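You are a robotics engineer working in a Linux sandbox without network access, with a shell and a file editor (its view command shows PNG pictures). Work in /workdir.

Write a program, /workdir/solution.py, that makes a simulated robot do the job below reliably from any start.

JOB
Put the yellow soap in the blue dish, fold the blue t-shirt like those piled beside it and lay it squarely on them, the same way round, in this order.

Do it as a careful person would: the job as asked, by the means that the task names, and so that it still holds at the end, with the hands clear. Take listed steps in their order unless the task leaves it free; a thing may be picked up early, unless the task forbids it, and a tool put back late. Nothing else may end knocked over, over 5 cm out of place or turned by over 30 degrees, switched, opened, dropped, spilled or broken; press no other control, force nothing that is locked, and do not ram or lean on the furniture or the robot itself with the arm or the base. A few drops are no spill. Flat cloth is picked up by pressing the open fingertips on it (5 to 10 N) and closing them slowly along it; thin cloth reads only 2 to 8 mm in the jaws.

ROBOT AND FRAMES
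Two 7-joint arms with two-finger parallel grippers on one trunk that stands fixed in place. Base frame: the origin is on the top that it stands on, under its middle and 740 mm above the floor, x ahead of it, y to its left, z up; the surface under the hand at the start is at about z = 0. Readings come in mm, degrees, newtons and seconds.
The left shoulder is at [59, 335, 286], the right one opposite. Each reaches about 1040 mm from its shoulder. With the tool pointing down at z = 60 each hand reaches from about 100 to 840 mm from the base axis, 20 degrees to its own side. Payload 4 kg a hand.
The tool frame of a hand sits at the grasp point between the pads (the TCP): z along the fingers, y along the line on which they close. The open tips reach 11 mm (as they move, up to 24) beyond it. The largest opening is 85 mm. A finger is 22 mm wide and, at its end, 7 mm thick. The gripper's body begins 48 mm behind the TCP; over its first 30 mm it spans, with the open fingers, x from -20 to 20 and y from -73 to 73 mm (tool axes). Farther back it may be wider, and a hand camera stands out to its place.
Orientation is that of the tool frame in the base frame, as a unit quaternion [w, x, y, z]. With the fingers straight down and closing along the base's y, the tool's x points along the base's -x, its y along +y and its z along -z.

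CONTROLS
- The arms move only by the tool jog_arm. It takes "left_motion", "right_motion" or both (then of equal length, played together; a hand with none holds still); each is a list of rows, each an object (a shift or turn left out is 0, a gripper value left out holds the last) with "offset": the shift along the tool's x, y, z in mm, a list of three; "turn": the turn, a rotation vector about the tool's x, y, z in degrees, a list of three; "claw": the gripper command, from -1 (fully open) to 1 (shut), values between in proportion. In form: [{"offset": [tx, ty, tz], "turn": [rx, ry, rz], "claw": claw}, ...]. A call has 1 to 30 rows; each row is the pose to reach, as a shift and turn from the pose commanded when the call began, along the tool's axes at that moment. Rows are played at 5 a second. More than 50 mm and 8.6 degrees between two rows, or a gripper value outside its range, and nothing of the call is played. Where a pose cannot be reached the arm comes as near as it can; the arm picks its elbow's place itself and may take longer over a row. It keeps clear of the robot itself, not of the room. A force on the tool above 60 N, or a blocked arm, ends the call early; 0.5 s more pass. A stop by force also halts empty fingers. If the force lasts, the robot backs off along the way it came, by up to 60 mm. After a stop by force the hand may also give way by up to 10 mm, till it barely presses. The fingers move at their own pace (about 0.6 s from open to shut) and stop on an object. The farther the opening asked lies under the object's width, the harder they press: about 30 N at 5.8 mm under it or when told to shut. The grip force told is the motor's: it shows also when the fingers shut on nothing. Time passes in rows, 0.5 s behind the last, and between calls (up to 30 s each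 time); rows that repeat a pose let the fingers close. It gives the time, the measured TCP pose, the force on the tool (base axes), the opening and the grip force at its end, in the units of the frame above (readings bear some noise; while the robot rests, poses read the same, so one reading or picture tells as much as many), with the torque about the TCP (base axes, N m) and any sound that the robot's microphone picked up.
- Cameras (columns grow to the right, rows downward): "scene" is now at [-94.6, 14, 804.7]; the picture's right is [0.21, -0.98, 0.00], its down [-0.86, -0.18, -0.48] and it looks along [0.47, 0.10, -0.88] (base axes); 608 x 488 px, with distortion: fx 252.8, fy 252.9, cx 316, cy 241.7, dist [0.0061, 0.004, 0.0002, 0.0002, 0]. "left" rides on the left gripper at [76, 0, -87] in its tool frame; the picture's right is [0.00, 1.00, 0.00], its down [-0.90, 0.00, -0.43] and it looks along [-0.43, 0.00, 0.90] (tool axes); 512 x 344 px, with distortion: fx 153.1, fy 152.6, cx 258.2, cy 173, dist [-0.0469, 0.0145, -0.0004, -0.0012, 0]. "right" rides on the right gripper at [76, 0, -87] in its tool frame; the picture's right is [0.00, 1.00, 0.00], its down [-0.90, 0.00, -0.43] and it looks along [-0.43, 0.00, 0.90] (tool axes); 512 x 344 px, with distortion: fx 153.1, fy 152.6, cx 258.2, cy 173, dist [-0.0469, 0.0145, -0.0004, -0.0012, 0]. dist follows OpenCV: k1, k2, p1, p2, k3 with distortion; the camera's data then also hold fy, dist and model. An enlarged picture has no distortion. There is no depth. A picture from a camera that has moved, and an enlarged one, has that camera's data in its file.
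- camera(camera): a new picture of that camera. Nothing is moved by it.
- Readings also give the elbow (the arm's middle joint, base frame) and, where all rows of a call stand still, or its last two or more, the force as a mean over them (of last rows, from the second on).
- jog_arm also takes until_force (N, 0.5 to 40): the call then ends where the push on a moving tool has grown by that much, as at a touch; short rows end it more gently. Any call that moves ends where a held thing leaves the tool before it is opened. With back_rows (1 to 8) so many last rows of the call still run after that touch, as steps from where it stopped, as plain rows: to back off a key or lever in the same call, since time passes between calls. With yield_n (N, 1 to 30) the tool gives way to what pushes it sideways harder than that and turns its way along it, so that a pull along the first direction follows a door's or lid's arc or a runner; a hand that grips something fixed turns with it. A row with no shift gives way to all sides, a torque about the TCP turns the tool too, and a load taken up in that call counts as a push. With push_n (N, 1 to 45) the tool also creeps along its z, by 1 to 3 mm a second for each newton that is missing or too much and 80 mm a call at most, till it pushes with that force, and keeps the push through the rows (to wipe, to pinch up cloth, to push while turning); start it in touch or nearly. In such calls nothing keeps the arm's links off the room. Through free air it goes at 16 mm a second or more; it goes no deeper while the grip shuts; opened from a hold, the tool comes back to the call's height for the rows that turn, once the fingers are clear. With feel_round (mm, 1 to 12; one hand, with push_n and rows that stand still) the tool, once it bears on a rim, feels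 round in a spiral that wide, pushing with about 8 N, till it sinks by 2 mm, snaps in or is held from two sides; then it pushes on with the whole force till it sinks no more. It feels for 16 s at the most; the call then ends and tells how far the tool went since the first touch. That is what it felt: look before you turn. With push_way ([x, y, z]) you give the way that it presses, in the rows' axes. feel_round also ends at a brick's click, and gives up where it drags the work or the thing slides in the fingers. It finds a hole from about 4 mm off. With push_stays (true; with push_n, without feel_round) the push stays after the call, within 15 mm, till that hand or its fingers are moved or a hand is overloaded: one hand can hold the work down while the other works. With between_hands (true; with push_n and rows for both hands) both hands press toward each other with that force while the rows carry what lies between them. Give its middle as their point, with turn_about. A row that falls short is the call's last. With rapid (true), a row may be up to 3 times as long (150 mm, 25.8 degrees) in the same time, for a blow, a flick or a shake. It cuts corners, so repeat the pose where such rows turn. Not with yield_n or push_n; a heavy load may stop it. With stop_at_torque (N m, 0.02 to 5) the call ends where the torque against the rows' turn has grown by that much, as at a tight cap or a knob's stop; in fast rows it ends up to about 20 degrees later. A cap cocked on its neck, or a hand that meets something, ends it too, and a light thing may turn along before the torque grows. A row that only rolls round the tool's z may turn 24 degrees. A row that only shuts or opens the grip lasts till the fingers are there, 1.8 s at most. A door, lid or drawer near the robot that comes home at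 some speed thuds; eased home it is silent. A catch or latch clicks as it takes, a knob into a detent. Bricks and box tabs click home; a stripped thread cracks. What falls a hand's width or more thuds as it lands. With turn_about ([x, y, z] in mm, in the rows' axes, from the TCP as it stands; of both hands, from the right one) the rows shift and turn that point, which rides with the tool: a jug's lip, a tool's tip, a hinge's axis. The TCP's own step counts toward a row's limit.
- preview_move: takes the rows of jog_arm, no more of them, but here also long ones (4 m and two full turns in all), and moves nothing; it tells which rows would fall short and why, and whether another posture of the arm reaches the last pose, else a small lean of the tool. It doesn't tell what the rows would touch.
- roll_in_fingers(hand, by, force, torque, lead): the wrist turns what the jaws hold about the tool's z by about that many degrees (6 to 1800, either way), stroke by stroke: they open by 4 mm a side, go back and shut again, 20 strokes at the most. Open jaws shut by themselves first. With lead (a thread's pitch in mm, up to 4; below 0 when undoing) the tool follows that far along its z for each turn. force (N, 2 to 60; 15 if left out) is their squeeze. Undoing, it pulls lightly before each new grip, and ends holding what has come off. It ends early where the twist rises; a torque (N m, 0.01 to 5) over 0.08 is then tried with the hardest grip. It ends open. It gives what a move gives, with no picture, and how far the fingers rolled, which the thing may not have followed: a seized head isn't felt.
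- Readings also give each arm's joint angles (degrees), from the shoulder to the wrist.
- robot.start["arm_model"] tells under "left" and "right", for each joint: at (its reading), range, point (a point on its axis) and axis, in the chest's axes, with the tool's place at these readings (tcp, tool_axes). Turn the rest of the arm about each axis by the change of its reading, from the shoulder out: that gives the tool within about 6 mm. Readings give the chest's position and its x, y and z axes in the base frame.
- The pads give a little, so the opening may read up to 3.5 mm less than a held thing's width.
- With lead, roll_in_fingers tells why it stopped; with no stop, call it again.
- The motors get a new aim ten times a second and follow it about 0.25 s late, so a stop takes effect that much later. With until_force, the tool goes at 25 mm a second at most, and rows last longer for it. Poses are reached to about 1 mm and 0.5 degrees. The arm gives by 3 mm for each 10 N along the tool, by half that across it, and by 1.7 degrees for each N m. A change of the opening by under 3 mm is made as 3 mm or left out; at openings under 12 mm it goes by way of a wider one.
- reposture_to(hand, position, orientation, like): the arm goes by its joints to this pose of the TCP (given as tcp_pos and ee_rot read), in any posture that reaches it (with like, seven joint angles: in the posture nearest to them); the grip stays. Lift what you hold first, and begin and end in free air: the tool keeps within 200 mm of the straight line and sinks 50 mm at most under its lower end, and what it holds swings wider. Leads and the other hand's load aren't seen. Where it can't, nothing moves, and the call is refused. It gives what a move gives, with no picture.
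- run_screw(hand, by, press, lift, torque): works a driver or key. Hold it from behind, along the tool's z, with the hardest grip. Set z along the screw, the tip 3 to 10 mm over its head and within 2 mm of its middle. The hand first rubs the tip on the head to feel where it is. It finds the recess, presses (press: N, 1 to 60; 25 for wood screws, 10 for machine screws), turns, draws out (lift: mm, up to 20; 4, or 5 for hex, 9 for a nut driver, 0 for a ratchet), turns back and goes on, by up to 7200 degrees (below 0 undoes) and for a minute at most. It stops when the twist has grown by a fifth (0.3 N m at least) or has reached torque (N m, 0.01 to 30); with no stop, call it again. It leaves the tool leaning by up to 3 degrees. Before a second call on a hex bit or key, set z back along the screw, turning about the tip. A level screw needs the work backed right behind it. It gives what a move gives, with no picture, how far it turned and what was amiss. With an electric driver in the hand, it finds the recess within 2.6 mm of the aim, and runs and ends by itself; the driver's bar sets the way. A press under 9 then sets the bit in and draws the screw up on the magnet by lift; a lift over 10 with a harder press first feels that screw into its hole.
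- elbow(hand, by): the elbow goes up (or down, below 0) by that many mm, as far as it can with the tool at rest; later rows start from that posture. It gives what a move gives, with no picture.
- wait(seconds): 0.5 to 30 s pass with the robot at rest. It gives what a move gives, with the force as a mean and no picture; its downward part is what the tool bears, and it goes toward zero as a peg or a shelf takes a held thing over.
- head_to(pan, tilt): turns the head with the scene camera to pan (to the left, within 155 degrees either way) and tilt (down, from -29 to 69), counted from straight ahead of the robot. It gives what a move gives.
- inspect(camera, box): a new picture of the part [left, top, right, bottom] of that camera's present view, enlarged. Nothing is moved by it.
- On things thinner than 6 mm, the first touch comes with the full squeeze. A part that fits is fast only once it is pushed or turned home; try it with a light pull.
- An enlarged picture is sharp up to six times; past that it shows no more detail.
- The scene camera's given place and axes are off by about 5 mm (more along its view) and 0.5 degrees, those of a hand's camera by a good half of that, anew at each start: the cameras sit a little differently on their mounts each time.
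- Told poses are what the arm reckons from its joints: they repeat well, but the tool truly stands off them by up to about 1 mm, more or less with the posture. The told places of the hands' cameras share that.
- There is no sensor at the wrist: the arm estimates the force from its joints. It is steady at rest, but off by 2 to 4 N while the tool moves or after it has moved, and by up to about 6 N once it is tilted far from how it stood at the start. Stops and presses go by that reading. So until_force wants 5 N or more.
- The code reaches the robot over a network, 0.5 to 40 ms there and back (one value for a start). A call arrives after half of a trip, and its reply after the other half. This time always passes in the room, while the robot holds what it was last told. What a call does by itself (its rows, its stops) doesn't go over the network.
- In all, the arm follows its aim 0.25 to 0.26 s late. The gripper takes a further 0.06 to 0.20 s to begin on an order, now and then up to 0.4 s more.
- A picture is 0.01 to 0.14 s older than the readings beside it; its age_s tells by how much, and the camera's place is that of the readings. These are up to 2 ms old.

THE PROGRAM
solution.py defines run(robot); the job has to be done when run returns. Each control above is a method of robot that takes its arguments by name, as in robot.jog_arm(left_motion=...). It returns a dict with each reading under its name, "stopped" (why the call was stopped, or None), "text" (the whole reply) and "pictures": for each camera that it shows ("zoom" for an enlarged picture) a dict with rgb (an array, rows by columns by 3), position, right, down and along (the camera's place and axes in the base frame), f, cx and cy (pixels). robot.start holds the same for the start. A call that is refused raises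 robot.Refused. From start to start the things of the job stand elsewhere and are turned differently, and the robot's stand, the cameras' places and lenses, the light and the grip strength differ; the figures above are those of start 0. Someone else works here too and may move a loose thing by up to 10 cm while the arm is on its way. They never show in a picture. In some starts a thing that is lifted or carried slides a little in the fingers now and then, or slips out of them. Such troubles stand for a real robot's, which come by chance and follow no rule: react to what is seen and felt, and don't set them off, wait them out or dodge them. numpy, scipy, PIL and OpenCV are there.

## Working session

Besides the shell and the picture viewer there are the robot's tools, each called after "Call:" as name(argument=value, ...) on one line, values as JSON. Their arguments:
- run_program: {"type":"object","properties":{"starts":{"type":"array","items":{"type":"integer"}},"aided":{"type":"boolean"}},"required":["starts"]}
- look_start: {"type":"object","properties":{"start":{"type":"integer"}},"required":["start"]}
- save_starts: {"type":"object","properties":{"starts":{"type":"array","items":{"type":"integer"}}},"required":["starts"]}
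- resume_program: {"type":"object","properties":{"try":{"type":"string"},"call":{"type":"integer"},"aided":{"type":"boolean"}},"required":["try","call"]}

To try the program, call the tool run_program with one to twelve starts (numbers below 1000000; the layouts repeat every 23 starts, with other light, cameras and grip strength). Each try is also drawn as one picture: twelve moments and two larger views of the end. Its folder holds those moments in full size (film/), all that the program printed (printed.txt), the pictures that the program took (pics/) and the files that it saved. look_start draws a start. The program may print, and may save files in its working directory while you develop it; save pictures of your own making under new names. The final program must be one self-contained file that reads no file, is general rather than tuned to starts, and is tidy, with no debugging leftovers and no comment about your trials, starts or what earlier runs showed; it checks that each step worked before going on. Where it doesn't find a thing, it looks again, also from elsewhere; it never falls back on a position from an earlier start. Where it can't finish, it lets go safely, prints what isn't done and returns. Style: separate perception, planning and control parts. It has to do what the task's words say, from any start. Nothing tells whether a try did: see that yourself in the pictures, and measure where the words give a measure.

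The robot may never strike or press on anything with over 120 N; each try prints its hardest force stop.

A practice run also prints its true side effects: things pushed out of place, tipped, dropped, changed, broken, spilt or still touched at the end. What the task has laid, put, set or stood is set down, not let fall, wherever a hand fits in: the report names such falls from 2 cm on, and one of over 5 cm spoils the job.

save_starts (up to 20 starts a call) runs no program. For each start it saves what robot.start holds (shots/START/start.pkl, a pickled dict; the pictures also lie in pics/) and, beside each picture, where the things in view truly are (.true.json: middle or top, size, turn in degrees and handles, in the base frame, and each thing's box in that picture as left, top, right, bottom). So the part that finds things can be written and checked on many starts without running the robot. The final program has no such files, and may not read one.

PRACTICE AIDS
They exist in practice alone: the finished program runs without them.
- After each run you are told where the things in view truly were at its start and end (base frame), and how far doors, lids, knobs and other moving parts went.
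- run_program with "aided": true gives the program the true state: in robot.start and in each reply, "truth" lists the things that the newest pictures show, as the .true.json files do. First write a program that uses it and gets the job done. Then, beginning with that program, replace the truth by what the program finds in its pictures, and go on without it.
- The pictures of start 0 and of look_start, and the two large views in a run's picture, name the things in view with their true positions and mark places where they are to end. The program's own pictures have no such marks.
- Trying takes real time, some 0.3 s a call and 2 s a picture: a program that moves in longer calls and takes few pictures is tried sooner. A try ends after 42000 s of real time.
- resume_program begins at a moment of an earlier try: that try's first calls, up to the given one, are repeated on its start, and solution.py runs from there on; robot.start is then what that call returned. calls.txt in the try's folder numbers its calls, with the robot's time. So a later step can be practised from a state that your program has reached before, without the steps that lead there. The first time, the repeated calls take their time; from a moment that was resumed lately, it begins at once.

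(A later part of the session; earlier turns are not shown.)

```bash
cd /workdir; cat src/a_geometry.py src/b_perception.py
```

```text
"""Put the soap in the dish, fold the t-shirt and lay it on the pile.

The parts, in order: geometry, perception, planning, control, and the steps of the job.
Lengths are in mm and angles in degrees, in the base frame; the table top is z = 0.
"""
import contextlib
import itertools
import math
from dataclasses import dataclass, replace

import cv2
import numpy as np
from scipy.spatial.transform import Rotation

HANDS = ('left', 'right')
SIDE = {'left': 1, 'right': -1}
OTHER = {'left': 'right', 'right': 'left'}
FULL_OPENING = 85.0


class Failure(Exception):
    """A step of the job cannot be done."""


# ======================================================================== geometry

UP = np.array([0.0, 0.0, 1.0])


def flat(point):
    return np.array([point[0], point[1], 0.0])


def unit(vector):
    return np.asarray(vector, float) / np.linalg.norm(vector)


def heading(angle):
    return np.array([math.cos(math.radians(angle)), math.sin(math.radians(angle)), 0.0])


def azimuth(vector):
    return math.degrees(math.atan2(vector[1], vector[0]))


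def wrap(angle, period=360.0):
    return (angle + period / 2) % period - period / 2


def turn(axis, angle):
    return Rotation.from_rotvec(np.asarray(axis, float) * angle, degrees=True)


@dataclass
class Frame:
    """Axes on the table: u runs along the yaw and v to the left of it."""
    origin: np.ndarray
    yaw: float

    @property
    def along(self):
        return heading(self.yaw)

    @property
    def across(self):
        return heading(self.yaw + 90)

    def point(self, u, v, z=0.0):
        return flat(self.origin) + u * self.along + v * self.across + z * UP

    def local(self, points):
        return (np.asarray(points)[..., :2] - self.origin[:2]) @ np.array([self.along[:2], self.across[:2]]).T

    def extents(self, points):
        """The least and the greatest (u, v) of the points."""
        return np.percentile(self.local(points), [0, 100], axis=0)


@dataclass
class Box(Frame):
    """A rectangle about the origin, with the height of its top."""
    length: float = 0.0
    width: float = 0.0
    top: float = 0.0

    def outside(self, points):
        """How far the points lie outside the rectangle; negative inside it."""
        return (np.abs(self.local(points)) - [self.length / 2, self.width / 2]).max(axis=-1)

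    def facing(self, yaw):
        """The same rectangle, its axis reversed if that brings it nearer to this yaw."""
        return replace(self, yaw=yaw + wrap(self.yaw - yaw, 180))


@dataclass
class Pose:
    """A pose of the TCP, with the opening to ask for (None keeps the last)."""
    position: np.ndarray
    rotation: Rotation
    opening: float = None

    def shifted(self, shift, opening=None):
        return Pose(self.position + shift, self.rotation, self.opening if opening is None else opening)

    def angle_to(self, other):
        return math.degrees((self.rotation.inv() * other.rotation).magnitude())

    def flipped(self):
        """The same grip with the two fingers exchanged."""
        return replace(self, rotation=self.rotation * turn(UP, 180))


def fingertip_pose(tip, closing, opening, pointing=-UP):
    """The pose that has the middle of the fingertips at `tip`, closing along `closing`."""
    x = unit(np.cross(closing, pointing))
    rotation = Rotation.from_matrix(np.array([x, np.cross(pointing, x), pointing]).T)
    beyond_tcp = 24.3 - 13.3 * (opening / FULL_OPENING) ** 2.2
    return Pose(tip - beyond_tcp * pointing, rotation, opening)


def in_steps(starts, paths, step, step_turn=8.0):
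    """Cut the hands' paths (equally many poses each) into rows that are played together."""
    rows = {hand: [] for hand in paths}
    now = dict(starts)
    for goals in zip(*paths.values()):
        legs = {hand: (goal, goal.position - now[hand].position,
                       (now[hand].rotation.inv() * goal.rotation).as_rotvec(degrees=True))
                for hand, goal in zip(paths, goals)}
        count = max(1, *(math.ceil(max(np.linalg.norm(shift) / step, np.linalg.norm(twist) / step_turn))
                         for _, shift, twist in legs.values()))
        for hand, (goal, shift, twist) in legs.items():
            rows[hand] += [Pose(now[hand].position + shift * k / count,
                                now[hand].rotation * turn(twist, k / count), goal.opening)
                           for k in range(1, count + 1)]
            now[hand] = goal
    return rows


# ======================================================================== perception

CELL = 2.0
VIEW_REACH = 560.0
ABOVE_FINGERS, WHOLE_PICTURE = 0.12, 0.9
RED = 0.14
SOAP_TOP, DISH_TOP, PACKET_TOP, PILE_GUESS, PILE_EDGE = 26.0, 18.0, 20.0, 40.0, 10.0
CORNER_MARGIN, CUFF_MARGIN = 20.0, 42.0
EDGE_TOLERANCE, STICKING_OUT = 25.0, 15.0


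def disc(radius):
    size = 2 * round(radius / CELL) + 1
    return cv2.getStructuringElement(cv2.MORPH_ELLIPSE, (size, size))


def grow(mask, radius):
    return cv2.dilate(mask.astype(np.uint8), disc(radius)) > 0


def drop_thin(mask, radius):
    return cv2.morphologyEx(mask.astype(np.uint8), cv2.MORPH_OPEN, disc(radius)) > 0


@dataclass
class Patch:
    """A connected part of a top view: its cells, its outline on the table, and whether all of it is in view."""
    mask: np.ndarray
    outline: np.ndarray
    whole: bool

    @property
    def area(self):
        return self.mask.sum() * CELL ** 2

    def box(self, top=0.0):
        """The smallest rectangle round it, with the long side as its axis."""
        centre, (length, width), yaw = cv2.minAreaRect(self.outline.astype(np.float32))
        if length < width:
            length, width, yaw = width, length, yaw + 90
        return Box(flat(centre), yaw, length + CELL, width + CELL, top)


@dataclass
class Sighting:
    box: Box
    patch: Patch
    view: 'TopView'


class TopView:
    """A picture laid on a level plane, without the robot's own parts: the balls, and the rows below `free_to`."""

    def __init__(self, picture, balls, height, free_to=ABOVE_FINGERS):
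        self.picture, self.balls, self.height, self.free_to = picture, balls, height, free_to
        camera = np.asarray(picture['position'], float)
        self.corner = camera[:2] - VIEW_REACH
        steps = np.arange(0, 2 * VIEW_REACH, CELL)
        self.cells = np.stack(np.meshgrid(steps, steps), axis=-1) + self.corner
        rays = np.dstack([self.cells, np.full(self.cells.shape[:2], height)]) - camera
        depth = np.maximum(rays @ picture['along'], 1.0)
        x, y = rays @ picture['right'] / depth, rays @ picture['down'] / depth
        k1, k2, p1, p2, k3 = picture['dist']
        r2 = x * x + y * y
        radial = 1 + r2 * (k1 + r2 * (k2 + r2 * k3))
        column = picture['cx'] + picture['f'] * (x * radial + 2 * p1 * x * y + p2 * (r2 + 2 * x * x))
        row = picture['cy'] + picture['fy'] * (y * radial + p1 * (r2 + 2 * y * y) + 2 * p2 * x * y)
        seen = ((r2 < 4) & (y < free_to) & (row >= 0) & (column >= 0)
                & (column <= picture['rgb'].shape[1] - 1)).astype(np.uint8)
        for ball, radius in balls:
            if ball[2] < camera[2] - 2 * radius:
                scale = (camera[2] - height) / (camera[2] - ball[2])
                centre = (camera[:2] + (ball - camera)[:2] * scale - self.corner) / CELL
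                cv2.circle(seen, tuple(round(c) for c in centre), round(radius * scale / CELL), 0, -1)
        self.seen = cv2.copyMakeBorder(seen[1:-1, 1:-1], 1, 1, 1, 1, cv2.BORDER_CONSTANT, value=0) > 0
        smooth = cv2.GaussianBlur(picture['rgb'].astype(np.float32), (0, 0), 0.7) + 4
        self.red, self.green, self.blue = cv2.split(cv2.remap(
            smooth, np.float32(column), np.float32(row), cv2.INTER_LINEAR, borderMode=cv2.BORDER_REPLICATE))
        self.greenness, self.blueness = np.log(self.green / self.red), np.log(self.blue / self.red)
        self.redness = self.blueness - 2 * self.greenness

    def at(self, height):
        return TopView(self.picture, self.balls, height, self.free_to)

    def patches(self, mask, least_area):
        """The connected parts of the mask with their holes filled, the largest first."""
        contours, _ = cv2.findContours((mask & self.seen).astype(np.uint8), cv2.RETR_EXTERNAL, cv2.CHAIN_APPROX_NONE)
        unseen, found = grow(~self.seen, 4), []
        for contour in sorted(contours, key=cv2.contourArea, reverse=True):
            if cv2.contourArea(contour) * CELL ** 2 >= least_area:
                filled = cv2.drawContours(np.zeros(mask.shape, np.uint8), [contour], -1, 1, -1) > 0
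                found.append(Patch(filled, contour[:, 0] * CELL + self.corner, not (filled & unseen).any()))
        return found

    def sharpen(self, patch, feature, margin=8.0):
        """Move the outline to where the feature is halfway between the patch and its surroundings."""
        near = grow(patch.mask, margin)
        around = grow(near, 10) & ~near & self.seen
        if not around.any():
            return patch
        level = (np.median(feature[patch.mask]) + np.median(feature[around])) / 2
        core = ~grow(~patch.mask, margin)
        return (self.patches(drop_thin(core | near & (feature > level), 2), patch.area / 3) or [patch])[0]


def fit_box(patch, yaw, top=0.0):
    """The rectangle along whose sides most of the outline runs, starting from about this yaw."""
    points = patch.outline
    for _ in range(4):
        frame = Frame(flat(points.mean(axis=0)), yaw)
        local = frame.local(points)
        low, high = np.percentile(local, [4, 96], axis=0)
        middle, half = (low + high) / 2, (high - low) / 2
        sides, slopes, weights = np.zeros((2, 2)), [], []
        for axis, end in itertools.product((0, 1), (0, 1)):
            run, level = local[:, 1 - axis] - middle[1 - axis], local[:, axis]
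            on_side = (np.abs(run) < 0.8 * half[1 - axis]) & ((level > middle[axis]) == end)
            run, level = run[on_side], level[on_side]
            slope, sides[axis, end] = fit_line(run, level)
            slopes.append(slope if axis else -slope)
            weights.append(half[1 - axis] ** 2 / (2 + np.std(level - slope * run) ** 2))
        yaw += math.degrees(np.average(slopes, weights=weights))
    return Box(frame.point(*sides.mean(axis=1)), frame.yaw, *(sides[:, 1] - sides[:, 0] + CELL), top)


def fit_packet(patch, yaw):
    """The rectangle of a folded shirt, its axis the one of its four that is nearest to this yaw."""
    return fit_box(patch, yaw + wrap(patch.box().yaw - yaw, 90), PACKET_TOP)


def fit_line(x, y):
    """Slope and intercept of a line that outliers hardly move."""
    if len(np.unique(x)) < 3:
        raise Failure('an edge could not be made out')
    weights = np.ones(len(x))
    for _ in range(8):
        slope, intercept = np.polyfit(x, y, 1, w=weights)
        weights = 1 / np.sqrt(np.maximum(np.abs(y - slope * x - intercept), 1.0))
    return slope, intercept


def find_pile(view):
    """The pile's top shirt; its axis runs from the collar to the folded edge, next to which the print lies."""
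    for patch in view.patches(drop_thin(view.redness > RED, 4), 12000):
        level = np.percentile(view.redness[patch.mask], 60)
        hull = cv2.convexHull(np.argwhere(patch.mask)[:, ::-1].astype(np.int32))
        filled = cv2.fillConvexPoly(np.zeros(patch.mask.shape, np.uint8), hull, 1) > 0
        patch = view.patches(filled, 0)[0]
        box = patch.box()
        if not (130 < box.width and box.length < 330 and patch.area > 0.7 * box.length * box.width):
            continue
        print_cells = view.cells[drop_thin(filled & (view.redness < 0.2 * level), 14)]
        if len(print_cells) * CELL ** 2 > 1200:
            to_print = azimuth(print_cells.mean(axis=0) - box.origin[:2])
            return Sighting(fit_box(patch, to_print + wrap(box.yaw - to_print, 90), view.height), patch, view)
    return None


def find_dish(view):
    """The small, deep blue thing. What lies in it makes it paler."""
    for least in (0.1, 0.4):
        blue = (view.blueness > least) & (view.greenness > least / 2) & (view.blue > 30)
        for patch in view.patches(drop_thin(blue, 2), 1500):
            box = patch.box()
            deep_blue = (view.blueness[patch.mask] > 0.5).sum() * CELL ** 2 > 200
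            if 55 < box.width and box.length < 190 and (deep_blue or patch.whole):
                patch = view.sharpen(patch, view.blue - view.red)
                return Sighting(patch.box(view.height), patch, view)
    return None


def find_soap(view):
    """The pale yellow bar, brighter than its surroundings. It is preferred to a shine in the dish, which is bluer."""
    pale = (view.greenness > -0.19) & (view.blueness < 0.02) & (view.green > np.median(view.green[view.seen]))
    bars = []
    for patch in view.patches(drop_thin(pale, 10), 1500):
        patch = view.sharpen(patch, view.green + view.red - np.maximum(4 * (view.blue - view.red), 0), 4)
        box, around = patch.box(view.height), grow(patch.mask, 24) & ~grow(patch.mask, 8) & view.seen
        if (25 < box.width < 72 and 45 < box.length < 115 and patch.area > 0.64 * box.length * box.width
                and around.any() and np.median(view.red[around]) < 0.87 * np.median(view.red[patch.mask])):
            bars.append(Sighting(box, patch, view))
    return min(bars, key=lambda bar: (not bar.patch.whole, np.median(view.blueness[bar.patch.mask])), default=None)


def soap_lies_in(dish):
    """Whether the bar shows inside the sighted dish, clear of its rim."""
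    soap = find_soap(dish.view.at(SOAP_TOP))
    return soap is not None and dish.box.outside(soap.patch.outline).max() < -2


def dish_is_at(view, dish):
    """Whether as much of the dish as is in view lies where it is expected."""
    free = view.seen & ~grow((view.greenness > -0.19) & (view.blueness < 0.2), 4)
    expected, blue = free & (dish.outside(view.cells) < 0), free & (view.blueness > 0.2) & (view.greenness > 0.1)
    blue &= dish.outside(view.cells) < 25
    return expected.sum() * CELL ** 2 > 2500 and (expected & blue).sum() > 0.78 * (expected | blue).sum()


def cloth_patch(view):
    """The light blue cloth."""
    bluish = (view.greenness > -0.04) & (view.blueness > -0.04) & view.seen
    if not bluish.any():
        return None
    bright = view.green > 0.4 * np.percentile(view.green[bluish], 80)
    patches = [patch for patch in view.patches(drop_thin(bluish & bright, 4), 15000)
               if np.median(view.blueness[patch.mask]) > 0.0]
    return view.sharpen(patches[0], np.where(bright, view.blue - view.red, -255), 6) if patches else None


def find_cloth(view):
    patch = cloth_patch(view)
    if patch is None:
        return None
    low, high = patch.outline.min(axis=0), patch.outline.max(axis=0)
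    return Sighting(Box(flat((low + high) / 2), 0.0, *(high - low)), patch, view)


@dataclass
class Edge:
    """A point on the cloth's edge, and the way out across it."""
    point: np.ndarray
    outward: np.ndarray


def mirror_axis(outline):
    """The yaw from the collar to the hem of a shirt that lies open."""
    points = outline[::6] - outline[::6].mean(axis=0)

    def mismatch(yaw):
        local = Frame(np.zeros(3), yaw).local(points)
        local[:, 1] -= (local[:, 1].min() + local[:, 1].max()) / 2
        return np.linalg.norm(local[:, None] - local * [1, -1], axis=-1).min(axis=1).mean()

    yaw = min(np.arange(0.0, 180, 3), key=mismatch)
    local = Frame(np.zeros(3), yaw).local(points)
    sleeves = local[[local[:, 1].argmin(), local[:, 1].argmax()], 0].mean()
    return wrap(yaw + (180 if sleeves > (local[:, 0].min() + local[:, 0].max()) / 2 else 0))


def side_edge(outline, frame, side):
    """The straight edge on this side (1 is left) of the body's lower half: a point on it near the hem, and its yaw."""
    u, v = frame.local(outline).T
    hem = np.percentile(u, 95)
    lower = (u < hem - 30) & (u > hem - 0.5 * (hem - u.min()))
    on_edge = lower & (side * (v - v[lower].mean()) > 0)
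    slope, level = fit_line(u[on_edge] - hem, v[on_edge])
    return Frame(frame.point(hem, level + side * CELL / 2), frame.yaw + math.degrees(math.atan(slope)))


def end_of(outline, frame, v, end=1):
    """The u at which the cloth ends ahead (or behind, with end = -1) on the line v."""
    local = frame.local(outline)
    nearest = np.abs(local[:, 1] - v)
    levels = end * local[nearest < nearest.min() + 10, 0]
    return end * (np.median(levels[levels > levels.max() - 20]) + CELL / 2)


def find_hem_corner(outline, yaw, side):
    """The side edge next to the hem."""
    edge = side_edge(outline, Frame(np.zeros(3), yaw), side)
    return Edge(edge.point(end_of(outline, edge, -side * 25) - CORNER_MARGIN, 0), side * edge.across)


def find_cuff(outline, yaw, side):
    """The cuff next to its upper corner, if a sleeve stands out on this side."""
    edge = side_edge(outline, Frame(np.zeros(3), yaw), side)
    local = edge.local(outline)
    tip = local[np.argmax(side * local[:, 1])]
    distance = np.linalg.norm(local - tip, axis=1)
    cuff, top = (local[(distance > 20) & (distance < 85) & (way * (local[:, 0] - tip[0]) > 5)] for way in (1, -1))
    if side * tip[1] < 40 or min(len(cuff), len(top)) < 10:
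        return None
    (slope, level), (top_slope, top_level) = fit_line(*cuff.T), fit_line(*top.T)
    corner = np.clip((top_level - level) / (slope - top_slope), tip[0] - 20, tip[0] + 20)
    along = unit(edge.along + slope * edge.across)
    return Edge(edge.point(corner, level + slope * corner + side * CELL / 2) + CUFF_MARGIN * along,
                side * np.cross(UP, along))


def find_swing(before, after, strip):
    """The angle by which the strip has swung about its hem between two views; 0 if its two edges do not agree.

    The edges are compared a quarter of the length from the collar, which is two thirds of it from the hands.
    """
    edges = []
    for patch, side in itertools.product(map(cloth_patch, (before, after)), (1, -1)):
        if patch is None:
            return 0.0
        u, v = strip.local(patch.outline).T
        on_edge = (np.abs(u - u.min() - strip.length / 4) < 45) & (np.abs(side * v - strip.width / 2) < 40)
        if on_edge.sum() < 30:
            return 0.0
        edges.append(v[on_edge].mean())
    shifts = np.subtract(edges[2:], edges[:2])
    return -math.degrees(shifts.mean() / (strip.length * 2 / 3)) if np.ptp(shifts) < 14 else 0.0


def shows_print(packet, shirt):
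    """Whether the shirt's print lies on top, in the half ahead of the packet's middle."""
    view, mask = shirt.view, shirt.patch.mask
    cells = view.cells[drop_thin(mask & (view.blueness < np.median(view.blueness[mask]) - 0.2), 14)]
    return len(cells) * CELL ** 2 > 1200 and packet.local(cells.mean(axis=0))[0] > 0


def find_fault(shirt, pile):
    """What keeps the sighted shirt from lying neatly on the pile as it was sighted before, or None."""
    packet, outline = fit_packet(shirt.patch, pile.box.yaw), shirt.patch.outline
    if not shows_print(packet, shirt):
        return 'it does not lie the same way round as the others'
    pile_edges = pile.box.extents(pile.patch.outline)
    at_widest = np.ptp(packet.extents(outline)[:, 1]) - np.ptp(pile_edges[:, 1])
    if max(abs(packet.length - pile.box.length), abs(packet.width - pile.box.width), at_widest) > EDGE_TOLERANCE:
        return 'its size is not that of the others'
    if np.abs(pile.box.extents(outline) - pile_edges).max() > EDGE_TOLERANCE:
        return 'its edges are off those of the pile'
    without_collar = outline[packet.local(outline)[:, 0] > -packet.length / 2]
    return 'a part of it sticks out' if packet.outside(without_collar).max() > STICKING_OUT else None
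```

```bash
cd /workdir; cat src/c_arms.py src/d_plans.py
```

```text
# ======================================================================== planning: the arms

UPPER_ARM, FOREARM, HAND_LENGTH = 420.8, 314.3, 309.6
CAMERA_OFFSET = np.array([76.0, 0.0, -87.0])
GRIPPER_BALLS = np.array([[0, 25, -65], [0, -25, -65], [76, 0, -95], [55, 0, -155], [0, 0, 0]])
BALL_RADII = np.array([50.0] * 5 + [46] * 8 + [42] * 7 + [44] * 5 + [40, 40, 32, 36, 22])
COLUMN, LINKS, WRIST_ON, CAMERA_BALLS = slice(0, 5), slice(5, 25), slice(20, None), slice(27, 29)
MAST, MAST_RADIUS = np.array([-30.0, 0.0]), 40.0
BACK_LIMIT = -150.0
SWIVELS = (-70, -50, -30, -10, 10, 30, 50, 70)
LIMIT_WEIGHTS = np.array([2, 3, 2, 8, 2, 3, 2])
TRAVEL_HEIGHT, SAFE_ROOM = 120.0, 20.0


def axis_turn(axis, angle):
    x, y, z = axis
    cross = np.array([[0, -z, y], [z, 0, -x], [-y, x, 0]])
    return np.eye(3) + math.sin(angle) * cross + (1 - math.cos(angle)) * cross @ cross


def euler_zyz(matrix, sign):
    return (math.atan2(sign * matrix[1, 2], sign * matrix[0, 2]), sign * math.acos(np.clip(matrix[2, 2], -1, 1)),
            math.atan2(sign * matrix[2, 1], -sign * matrix[2, 0]))


class Arm:
    """One arm's kinematics, and its shape as a string of balls."""

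    def __init__(self, start, hand):
        model = start['arm_model'][hand]
        axes, chest = np.array(start['chest axes'], float).T, np.array(start['chest position'], float)
        self.at, self.range = np.array(model['at']), np.array(model['range'])
        self.points = np.array(model['point']) @ axes.T + chest
        self.axes = np.array([unit(axes @ axis) for axis in model['axis']])
        self.tcp, self.tool = axes @ model['tcp'] + chest, axes @ np.array(model['tool_axes']).T
        self.shoulder = flat(self.points[0]) + UP * self.points[1][2]

    def forward(self, joints):
        """The TCP, the tool's axes, and a point and the axis of each joint."""
        rotation, shift, points, axes = np.eye(3), np.zeros(3), [], []
        for point, axis, angle in zip(self.points, self.axes, np.radians(joints - self.at)):
            points.append(rotation @ point + shift)
            axes.append(rotation @ axis)
            step = axis_turn(axis, angle)
            shift, rotation = shift + rotation @ (point - step @ point), rotation @ step
        return rotation @ self.tcp + shift, rotation @ self.tool, np.array(points), np.array(axes)

    def solve(self, joints, pose):
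        """The joint angles for the pose that are nearest to the given ones, and whether they reach it."""
        joints, goal = np.array(joints, float), pose.rotation.as_matrix()
        for _ in range(12):
            tcp, tool, points, axes = self.forward(joints)
            error = np.r_[(pose.position - tcp) / 300, Rotation.from_matrix(goal @ tool.T).as_rotvec()]
            if np.abs(error).max() < 1e-3:
                return joints, True
            jacobian = np.vstack([np.cross(axes, tcp - points).T / 300, axes.T])
            step = jacobian.T @ np.linalg.solve(jacobian @ jacobian.T + 1e-4 * np.eye(6), error)
            joints += np.degrees(step * min(1, 0.3 / np.abs(step).max()))
        return joints, False

    def posture(self, pose, swivel):
        """Joint angles for the pose, the elbow swung outward from straight up by `swivel`."""
        sense, tool = -self.axes[0][2], pose.rotation.as_matrix()
        to_wrist = pose.position - tool[:, 2] * HAND_LENGTH - self.shoulder
        line, span = unit(to_wrist), np.clip(np.linalg.norm(to_wrist), 200, UPPER_ARM + FOREARM - 1)
        bend = turn(line, -sense * swivel).apply(unit(UP - line * line[2]))
        ahead = (UPPER_ARM ** 2 - FOREARM ** 2 + span ** 2) / (2 * span)
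        upper = (line * ahead + bend * math.sqrt(UPPER_ARM ** 2 - ahead ** 2)) / UPPER_ARM
        fore = (line * span - upper * UPPER_ARM) / FOREARM
        hinge = unit(np.cross(upper, fore))
        q1, q2, q3 = euler_zyz(np.c_[np.cross(hinge, upper), hinge, upper], 1 if upper[:2] @ line[:2] > -0.25 else -1)
        wrist = np.c_[np.cross(hinge, fore), hinge, fore].T @ tool @ np.diag([-1.0, -1, 1])
        q5, q6, q7 = euler_zyz(wrist, 1 if abs(euler_zyz(wrist, 1)[0]) <= 1.7 else -1)
        q4 = math.acos(np.clip(upper @ fore, -1, 1))
        return self.solve(np.degrees([-sense * q1, q2, sense * q3, q4, sense * q5, q6, sense * q7]), pose)[0]

    def balls(self, joints):
        tcp, tool, points, _ = self.forward(joints)
        shoulder, elbow, wrist = points[1], points[3], points[5]
        return np.vstack([np.linspace(flat(shoulder), shoulder, 5), np.linspace(shoulder, elbow, 9)[1:],
                          np.linspace(elbow, wrist, 9)[1:-1], np.linspace(wrist, tcp - 110 * tool[:, 2], 5),
                          tcp + GRIPPER_BALLS @ tool.T])

    def sweep(self, joints, path):
        """Follow the path from these joint angles as the arm's controller would. Gives None where it cannot."""
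        track, room = [], math.inf
        for pose in path:
            joints, reached = self.solve(joints, pose)
            track.append(joints)
            to_limit = np.minimum(joints - self.range[:, 0], self.range[:, 1] - joints) * LIMIT_WEIGHTS
            room = min(room, to_limit.min())
            if room < -40 or not reached:
                return None
        balls = np.array([self.balls(joints) for joints in track])
        return Sweep(path, track, balls, min(room, room_around(balls)))

    def trip(self, joints, pose, goal):
        """The way to the start of the goal's sweep. The posture is changed on arrival, or first if that is safer."""
        path = self.swing(pose, goal.path[0])
        trips = []
        for known, order in ((joints, 1), (goal.joints[0], -1)):
            if sweep := self.sweep(known, path[::order]):
                track = sweep.joints[::order]
                changes = np.vstack([np.linspace(joints, track[0], 5), np.linspace(track[-1], goal.joints[0], 5)])
                balls = np.concatenate([sweep.balls, [self.balls(between) for between in changes]])
                trips.append(Sweep(path, track, balls, min(sweep.room, room_around(balls))))
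                if trips[-1].room > SAFE_ROOM:
                    break
        blind = Sweep(path, [joints], np.array([self.balls(joints), goal.balls[0]]), -math.inf)
        return max(trips, key=lambda trip: trip.room, default=blind)

    def polar(self, pose):
        """A pose as radius, azimuth and height about the shoulder, the tool's spin, and its lean (a vector)."""
        offset = pose.position - flat(self.shoulder)
        local = turn(UP, -azimuth(offset)) * pose.rotation
        fingers = local.apply(UP)
        lean = np.cross(-UP, fingers)
        lean *= math.degrees(math.acos(np.clip(-fingers[2], -1, 1))) / max(np.linalg.norm(lean), 1e-9)
        spin = azimuth((turn(lean, -1) * local).apply([1, 0, 0]))
        return np.r_[np.linalg.norm(offset[:2]), azimuth(offset), offset[2], spin, lean]

    def swing(self, start, goal):
        """A way through the air, round the shoulder, that keeps the last joint within its range."""
        first, last = self.polar(start), self.polar(goal)
        count = 2 + int(np.abs((last - first) / [38, 4.5, 38, 7, 7, 7, 7]).max())
        return [Pose(flat(self.shoulder) + radius * heading(angle) + max(height, TRAVEL_HEIGHT) * UP,
                     turn(UP, angle) * turn(lean, 1) * turn(UP, spin) * turn([1, 0, 0], 180), goal.opening)
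                for radius, angle, height, spin, *lean in np.linspace(first, last, count)] + [goal]


@dataclass
class Sweep:
    """A path, the joint angles and balls along it, and the least room left on the way."""
    path: list
    joints: list
    balls: np.ndarray
    room: float


def gap(first, second, first_part=slice(None), second_part=slice(None)):
    """The least room between two strings of balls, moment by moment."""
    distance = np.linalg.norm(first[..., first_part, None, :] - second[..., None, second_part, :], axis=-1)
    return (distance - BALL_RADII[first_part, None] - BALL_RADII[second_part]).min()


def room_around(balls):
    """The least room that an arm leaves to the table, the wall behind it, the head's mast and its own column."""
    to_mast = np.linalg.norm(balls[..., :2] - MAST, axis=-1) - BALL_RADII - MAST_RADIUS
    to_table, to_wall = balls[..., 2] - BALL_RADII, balls[..., 0] - BALL_RADII - BACK_LIMIT
    return min(to_mast.min(), to_wall.min(), to_table[:, LINKS].min(), to_table[:, CAMERA_BALLS].min(),
               gap(balls, balls, COLUMN, WRIST_ON))


def choose_postures(arms, joints, paths, may_flip=True):
    """For paths that are played together, the finger order and elbow of each arm that leave the most room."""
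    options = []
    for hand, path in in_steps({hand: path[0] for hand, path in paths.items()}, paths, 60.0, 12.0).items():
        arm = arms[hand]
        ways = [path, [pose.flipped() for pose in path]] if may_flip else [path]
        options.append([(sweep, 0.1 * abs(swivel - 10) + 0.03 * np.abs(sweep.joints[0] - joints[hand]).max())
                        for way in ways if abs(arm.polar(way[0])[3]) < 150
                        for swivel in SWIVELS if (sweep := arm.sweep(arm.posture(way[0], swivel), way))])
    best, best_score, best_room = None, -math.inf, -math.inf
    for (first, first_cost), (second, second_cost) in itertools.product(*options):
        room = min(first.room, second.room, gap(first.balls, second.balls))
        score = min(room, 60) - first_cost - second_cost
        if score > best_score:
            best, best_score, best_room = dict(zip(paths, (first, second))), score, room
    return best, best_room


def choose_trips(arms, joints, poses, sweeps):
    """The arms' ways to the starts of their sweeps, in the better order, and the room left between the arms."""
    trips = {hand: arms[hand].trip(joints[hand], poses[hand], sweeps[hand]) for hand in HANDS}
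    rooms = {(first, second): min(gap(trips[first].balls, arms[second].balls(joints[second])),
                                  gap(trips[second].balls, sweeps[first].balls[0]))
             for first, second in itertools.permutations(HANDS)}
    order = max(rooms, key=rooms.get)
    room = min(rooms[order], *(trip.room + SAFE_ROOM for trip in trips.values()))
    return {hand: trips[hand] for hand in order}, room


def camera_pose(arm, spot, height, facing=None):
    """The pose that has the hand's camera at this height, with the spot in the middle of its free view."""
    ahead = heading(azimuth(spot - arm.shoulder) if facing is None else facing)
    position = flat(spot) + (0.08 * height - CAMERA_OFFSET[0]) * ahead + (height + CAMERA_OFFSET[2]) * UP
    return Pose(position, turn(UP, azimuth(ahead)) * turn([1, 0, 0], 180), FULL_OPENING)


def rest_pose(arm):
    return camera_pose(arm, flat(arm.shoulder) + [380, 0.35 * arm.shoulder[1], 0], 320)


# ======================================================================== planning: the moves

@dataclass(frozen=True)
class Pinch:
    """How an edge of cloth is taken and put down."""
    opening: float      # of the fingers as they come down astride the edge
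    inset: float        # of the inner finger from the edge
    thickness: float    # of the cloth under the inner finger
    tilt: float         # of the fingers, so that the outer one reaches the table and catches every layer
    landing: float      # height of the fingertips over the support when they let go
    pitch: float        # of the fingers, back toward the cloth, when they let go
    release: tuple      # way ahead, rise and opening: the trailing finger lays the edge flat and leaves


WIPE = ((0, 0, 0), (0, 0, 16), (12, 0, 40), (45, 0, 40), (35, 20, 40), (35, 85, 40))
SLIP_OUT = ((0, 0, 0), (0, 0, 16), (12, 3, 40), (20, 10, 40), (45, 12, 40), (38, 30, 40), (38, 85, 40))
SIDE_PINCH = Pinch(opening=40, inset=28, thickness=3, tilt=4.5, landing=12, pitch=0, release=WIPE)
HEM_PINCH = Pinch(opening=52, inset=38, thickness=7, tilt=7, landing=24, pitch=0, release=WIPE)
PACKET_PINCH = Pinch(opening=54, inset=38, thickness=10, tilt=0, landing=18, pitch=30, release=SLIP_OUT)
HOVER = 100.0
SPREAD, HEM_TAPER = 7.5, 5.5
HEM_MARGIN, COLLAR_ROOM, HANDS_APART = 30.0, 128.0, 142.0
PACKET_MARGIN, PACKET_STUB, PACKET_LEAN, PACKET_DRAG = 36.0, 22.0, 28.0, 13.0
CARRY_RISE, LAY_RISE, ROUND_FINGERTIP = 48.0, 19.0, 16.0
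PAST_COLUMN, OVER_PILE = 250.0, 30.0


@dataclass
class ClothPath:
    """One hand's poses for each stage of a move of cloth."""
    reach: list
    pinch: list
    lift: list
    carry: list
    release: list

    def outline(self):
        return self.reach + self.lift + self.carry + self.release


def descent(touch):
    return [touch.shifted(HOVER * UP), touch.shifted(20 * UP), touch]


def edge_grip(edge, outward, pinch, fingers=-UP):
    """Come down astride the edge, and close slowly toward the inner finger."""
    lower_corner, tilt = 11 * np.linalg.norm(fingers[:2]), turn(np.cross(UP, outward), pinch.tilt)
    middle = flat(edge) + outward * (pinch.opening / 2 - pinch.inset) + (pinch.thickness + 2 + lower_corner) * UP
    touch = fingertip_pose(middle, tilt.apply(outward), pinch.opening, tilt.apply(fingers))
    openings = [pinch.opening, *np.linspace(pinch.opening, 13, round((pinch.opening - 9) / 4)), 0, 0, 0]
    shifts = np.linspace(0, pinch.opening / 2 - 2, len(openings) + 1)[1:]
    return descent(touch), [touch.shifted(-outward * shift, opening) for shift, opening in zip(shifts, openings)]


def plan_flap(edge, outward, crease, toward_flap, pinch, drag):
    """Take the edge, pull the cloth by `drag`, and lay the edge down at its mirror image across the crease."""
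    reach, closing = edge_grip(edge, outward, pinch)
    held = flat(edge) - outward * pinch.inset + drag
    radius = (held - drag - crease) @ toward_flap
    swing = 2 * wrap(azimuth(toward_flap) - azimuth(outward))
    lift = [fingertip_pose(held + shift + (pinch.thickness + 7) * UP, outward, 0) for shift in (-drag, 0)]
    carry = []
    for share in np.linspace(0, 1, 7)[1:]:
        cos, sin = math.cos(share * math.pi), math.sin(share * math.pi)
        slack = radius / (abs(cos) ** 1.3 + abs(sin) ** 1.3) ** (1 / 1.3)
        tip = held + toward_flap * (slack * cos - radius) + (pinch.landing + 0.9 * slack * sin) * UP
        back = turn(UP, swing * share).apply(outward)
        pitch = turn(np.cross(back, UP), pinch.pitch * share)
        carry.append(fingertip_pose(tip, pitch.apply(back), 0, pitch.apply(-UP)))
    release = [carry[-1].shifted(rise * UP - ahead * toward_flap, opening) for ahead, rise, opening in pinch.release]
    return ClothPath(reach, closing, lift, carry, release)


def plan_side_fold(hem_corner, cuff, crease, side, drag):
    """The hand on that side takes the hem's corner, and the other one reaches across for the sleeve.

    What lies folded already is left alone. The hem goes in a little farther, so that it will lie hidden.
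    """
    outward = side * crease.across
    near = 'left' if outward[1] > 0 else 'right'
    grips = {near: (hem_corner, crease.origin - HEM_TAPER * outward), OTHER[near]: (cuff, crease.origin)}
    return {hand: plan_flap(edge.point, edge.outward, line, outward, SIDE_PINCH, drag)
            for hand, (edge, line) in grips.items() if edge and (edge.point - line) @ outward > SIDE_PINCH.inset + 10}


def plan_hem_fold(strip, outline, swing=0.0):
    """Both hands take the hem, draw the collar away from the robot, and lay the hem on it.

    `swing` is the angle by which the strip has turned about the hands in being drawn.
    """
    collar, held = strip.local(outline)[:, 0].min(), strip.length / 2 - HEM_PINCH.inset
    drag = max(COLLAR_ROOM - strip.point(collar, 0)[0], 10) * strip.along
    swung = Frame(strip.point(held, 0), strip.yaw + swing)
    paths = {}
    for hand in HANDS:
        v = SIDE[hand] * max(strip.width / 2 - HEM_MARGIN, HANDS_APART / 2)
        hem = end_of(outline, strip, v)
        crease = swung.point((hem + collar) / 2 - held, v)
        paths[hand] = plan_flap(strip.point(hem, v), strip.along, crease, swung.along, HEM_PINCH, drag)
    return paths


def plan_turn(packet, goal, angle):
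    """Open fingers come down on the packet's middle, and slide it to the goal as they turn."""
    touch = fingertip_pose(packet.point(0, 0, packet.top), packet.across, FULL_OPENING)
    slide = [Pose(touch.position + flat(goal - packet.origin) * share, turn(UP, angle * share) * touch.rotation)
             for share in np.linspace(0, 1, 7)[1:]]
    return ClothPath(descent(touch), [], [], [touch] * 5 + slide, [slide[-1].shifted(HOVER * UP)])


def finger_way(frame, lean, pitch):
    """Fingers leaned from straight down toward the frame's left, and pitched toward its back."""
    lean, pitch = np.radians(lean), np.radians(pitch)
    return (np.multiply.outer(np.sin(lean), frame.across) - np.multiply.outer(np.cos(lean) * np.sin(pitch), frame.along)
            - np.multiply.outer(np.cos(lean) * np.cos(pitch), UP))


def reaching_pose(arms, hand, tip, frame, lean, pitch):
    """The hold on an edge across the frame that is nearest to this lean and pitch and within the arm's reach."""
    leans, pitches = (grid.ravel() for grid in np.meshgrid(np.arange(-74, 76, 2.0), np.arange(-50, 82, 2.0)))
    ways = finger_way(frame, leans, pitches)
    wrists = tip - (HAND_LENGTH + 24) * ways
    shoulder, other_column = arms[hand].shoulder, arms[OTHER[hand]].shoulder[:2]
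    span = np.linalg.norm(wrists - shoulder, axis=1)
    links = np.concatenate([np.linspace(tip - 90 * ways, wrists, 6), np.linspace(wrists, shoulder, 12)])
    to_column = np.linalg.norm(links[..., :2] - other_column, axis=-1).min(axis=0)
    lack = np.maximum([span - (UPPER_ARM + FOREARM - 25), 290 - span, 135 - to_column, tip[2] + 90 - wrists[:, 2]], 0)
    best = np.argmin(200 * lack.sum(axis=0) + (leans - lean) ** 2 + 0.4 * (pitches - pitch) ** 2)
    return fingertip_pose(tip, -turn(frame.across, pitches[best]).apply(frame.along), 0, ways[best])


def plan_lay(arms, hand, packet, outline, pile):
    """Lift the packet by the folded edge at its back, and lay it on the pile from the collar on.

    That turns it over. The hands come down on a slant, so that the collar trails and the cloth is taut at the end.
    The hand that is farther from the pile leans, to reach past the other arm. Where it cannot pitch back as it
    should, the cloth runs round its trailing finger: so it stops short, and rises as it opens.
    """
    pinch, pile_side = PACKET_PINCH, np.sign(pile.origin[1])
    lean = 0.0 if SIDE[hand] == pile_side else pile_side * PACKET_LEAN
    v = SIDE[hand] * (packet.width / 2 - PACKET_MARGIN)
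    edge, hang = end_of(outline, packet, v, -1), packet.length - PACKET_STUB
    high, low = pile.top + hang + CARRY_RISE, pile.top + pinch.landing + 11 * math.sin(math.radians(abs(lean)))
    first, last = -packet.length / 2 - PACKET_DRAG, packet.length / 2 - PACKET_STUB
    past_column = Frame(flat(arms['left'].shoulder) * [1, pile_side, 0] + [PAST_COLUMN, 0, 0],
                        packet.yaw + wrap(pile.yaw - packet.yaw) / 2)

    def held(frame, u, z, pitch=0.0):
        return reaching_pose(arms, hand, frame.point(u, v, z), frame, lean, pitch)

    reach, closing = edge_grip(packet.point(edge, v), -packet.along, pinch, finger_way(packet, lean, 0))
    lift, *carry = [held(packet, edge + pinch.inset + hang * ahead, z)
                    for ahead, z in ((0, 30), (0.15, 30 + 0.45 * hang), (0.3, 30 + 0.85 * hang), (0.3, high))]
    carry += [held(past_column, 0, high), held(pile, OVER_PILE, high), *[held(pile, first, high)] * 7]
    pitch_lost = math.sin(math.radians(pinch.pitch)) - held(pile, last, low, pinch.pitch).rotation.apply([0, 1, 0])[2]
    last -= ROUND_FINGERTIP * pitch_lost
    slant = np.linspace((first, pile.top + hang + LAY_RISE, 0), (last, low, pinch.pitch), 7)
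    carry += [held(pile, *place) for place in slant]
    release = [replace(held(pile, last + ahead, low + rise + pitch_lost * opening / 2, pinch.pitch), opening=opening)
               for ahead, rise, opening in pinch.release]
    return ClothPath(reach, closing, [lift], carry, release)


SOAP_GRIP_HEIGHT, SOAP_LIFT = 6.0, 46.0


def soap_hold(box, height, width):
    """The hold on a bar of this width that lies as the box does, with the fingertips at this height."""
    return replace(fingertip_pose(box.point(0, 0, height), -box.across, width), opening=0)


def soap_lift(soap, dish, pile):
    """How far to lift the bar: little, but enough for the things on the way."""
    passes_pile = pile.outside(np.linspace(soap.origin, dish.origin, 20)).min() < soap.length / 2 + 15
    return max(SOAP_LIFT, passes_pile * (pile.top + 12))
```

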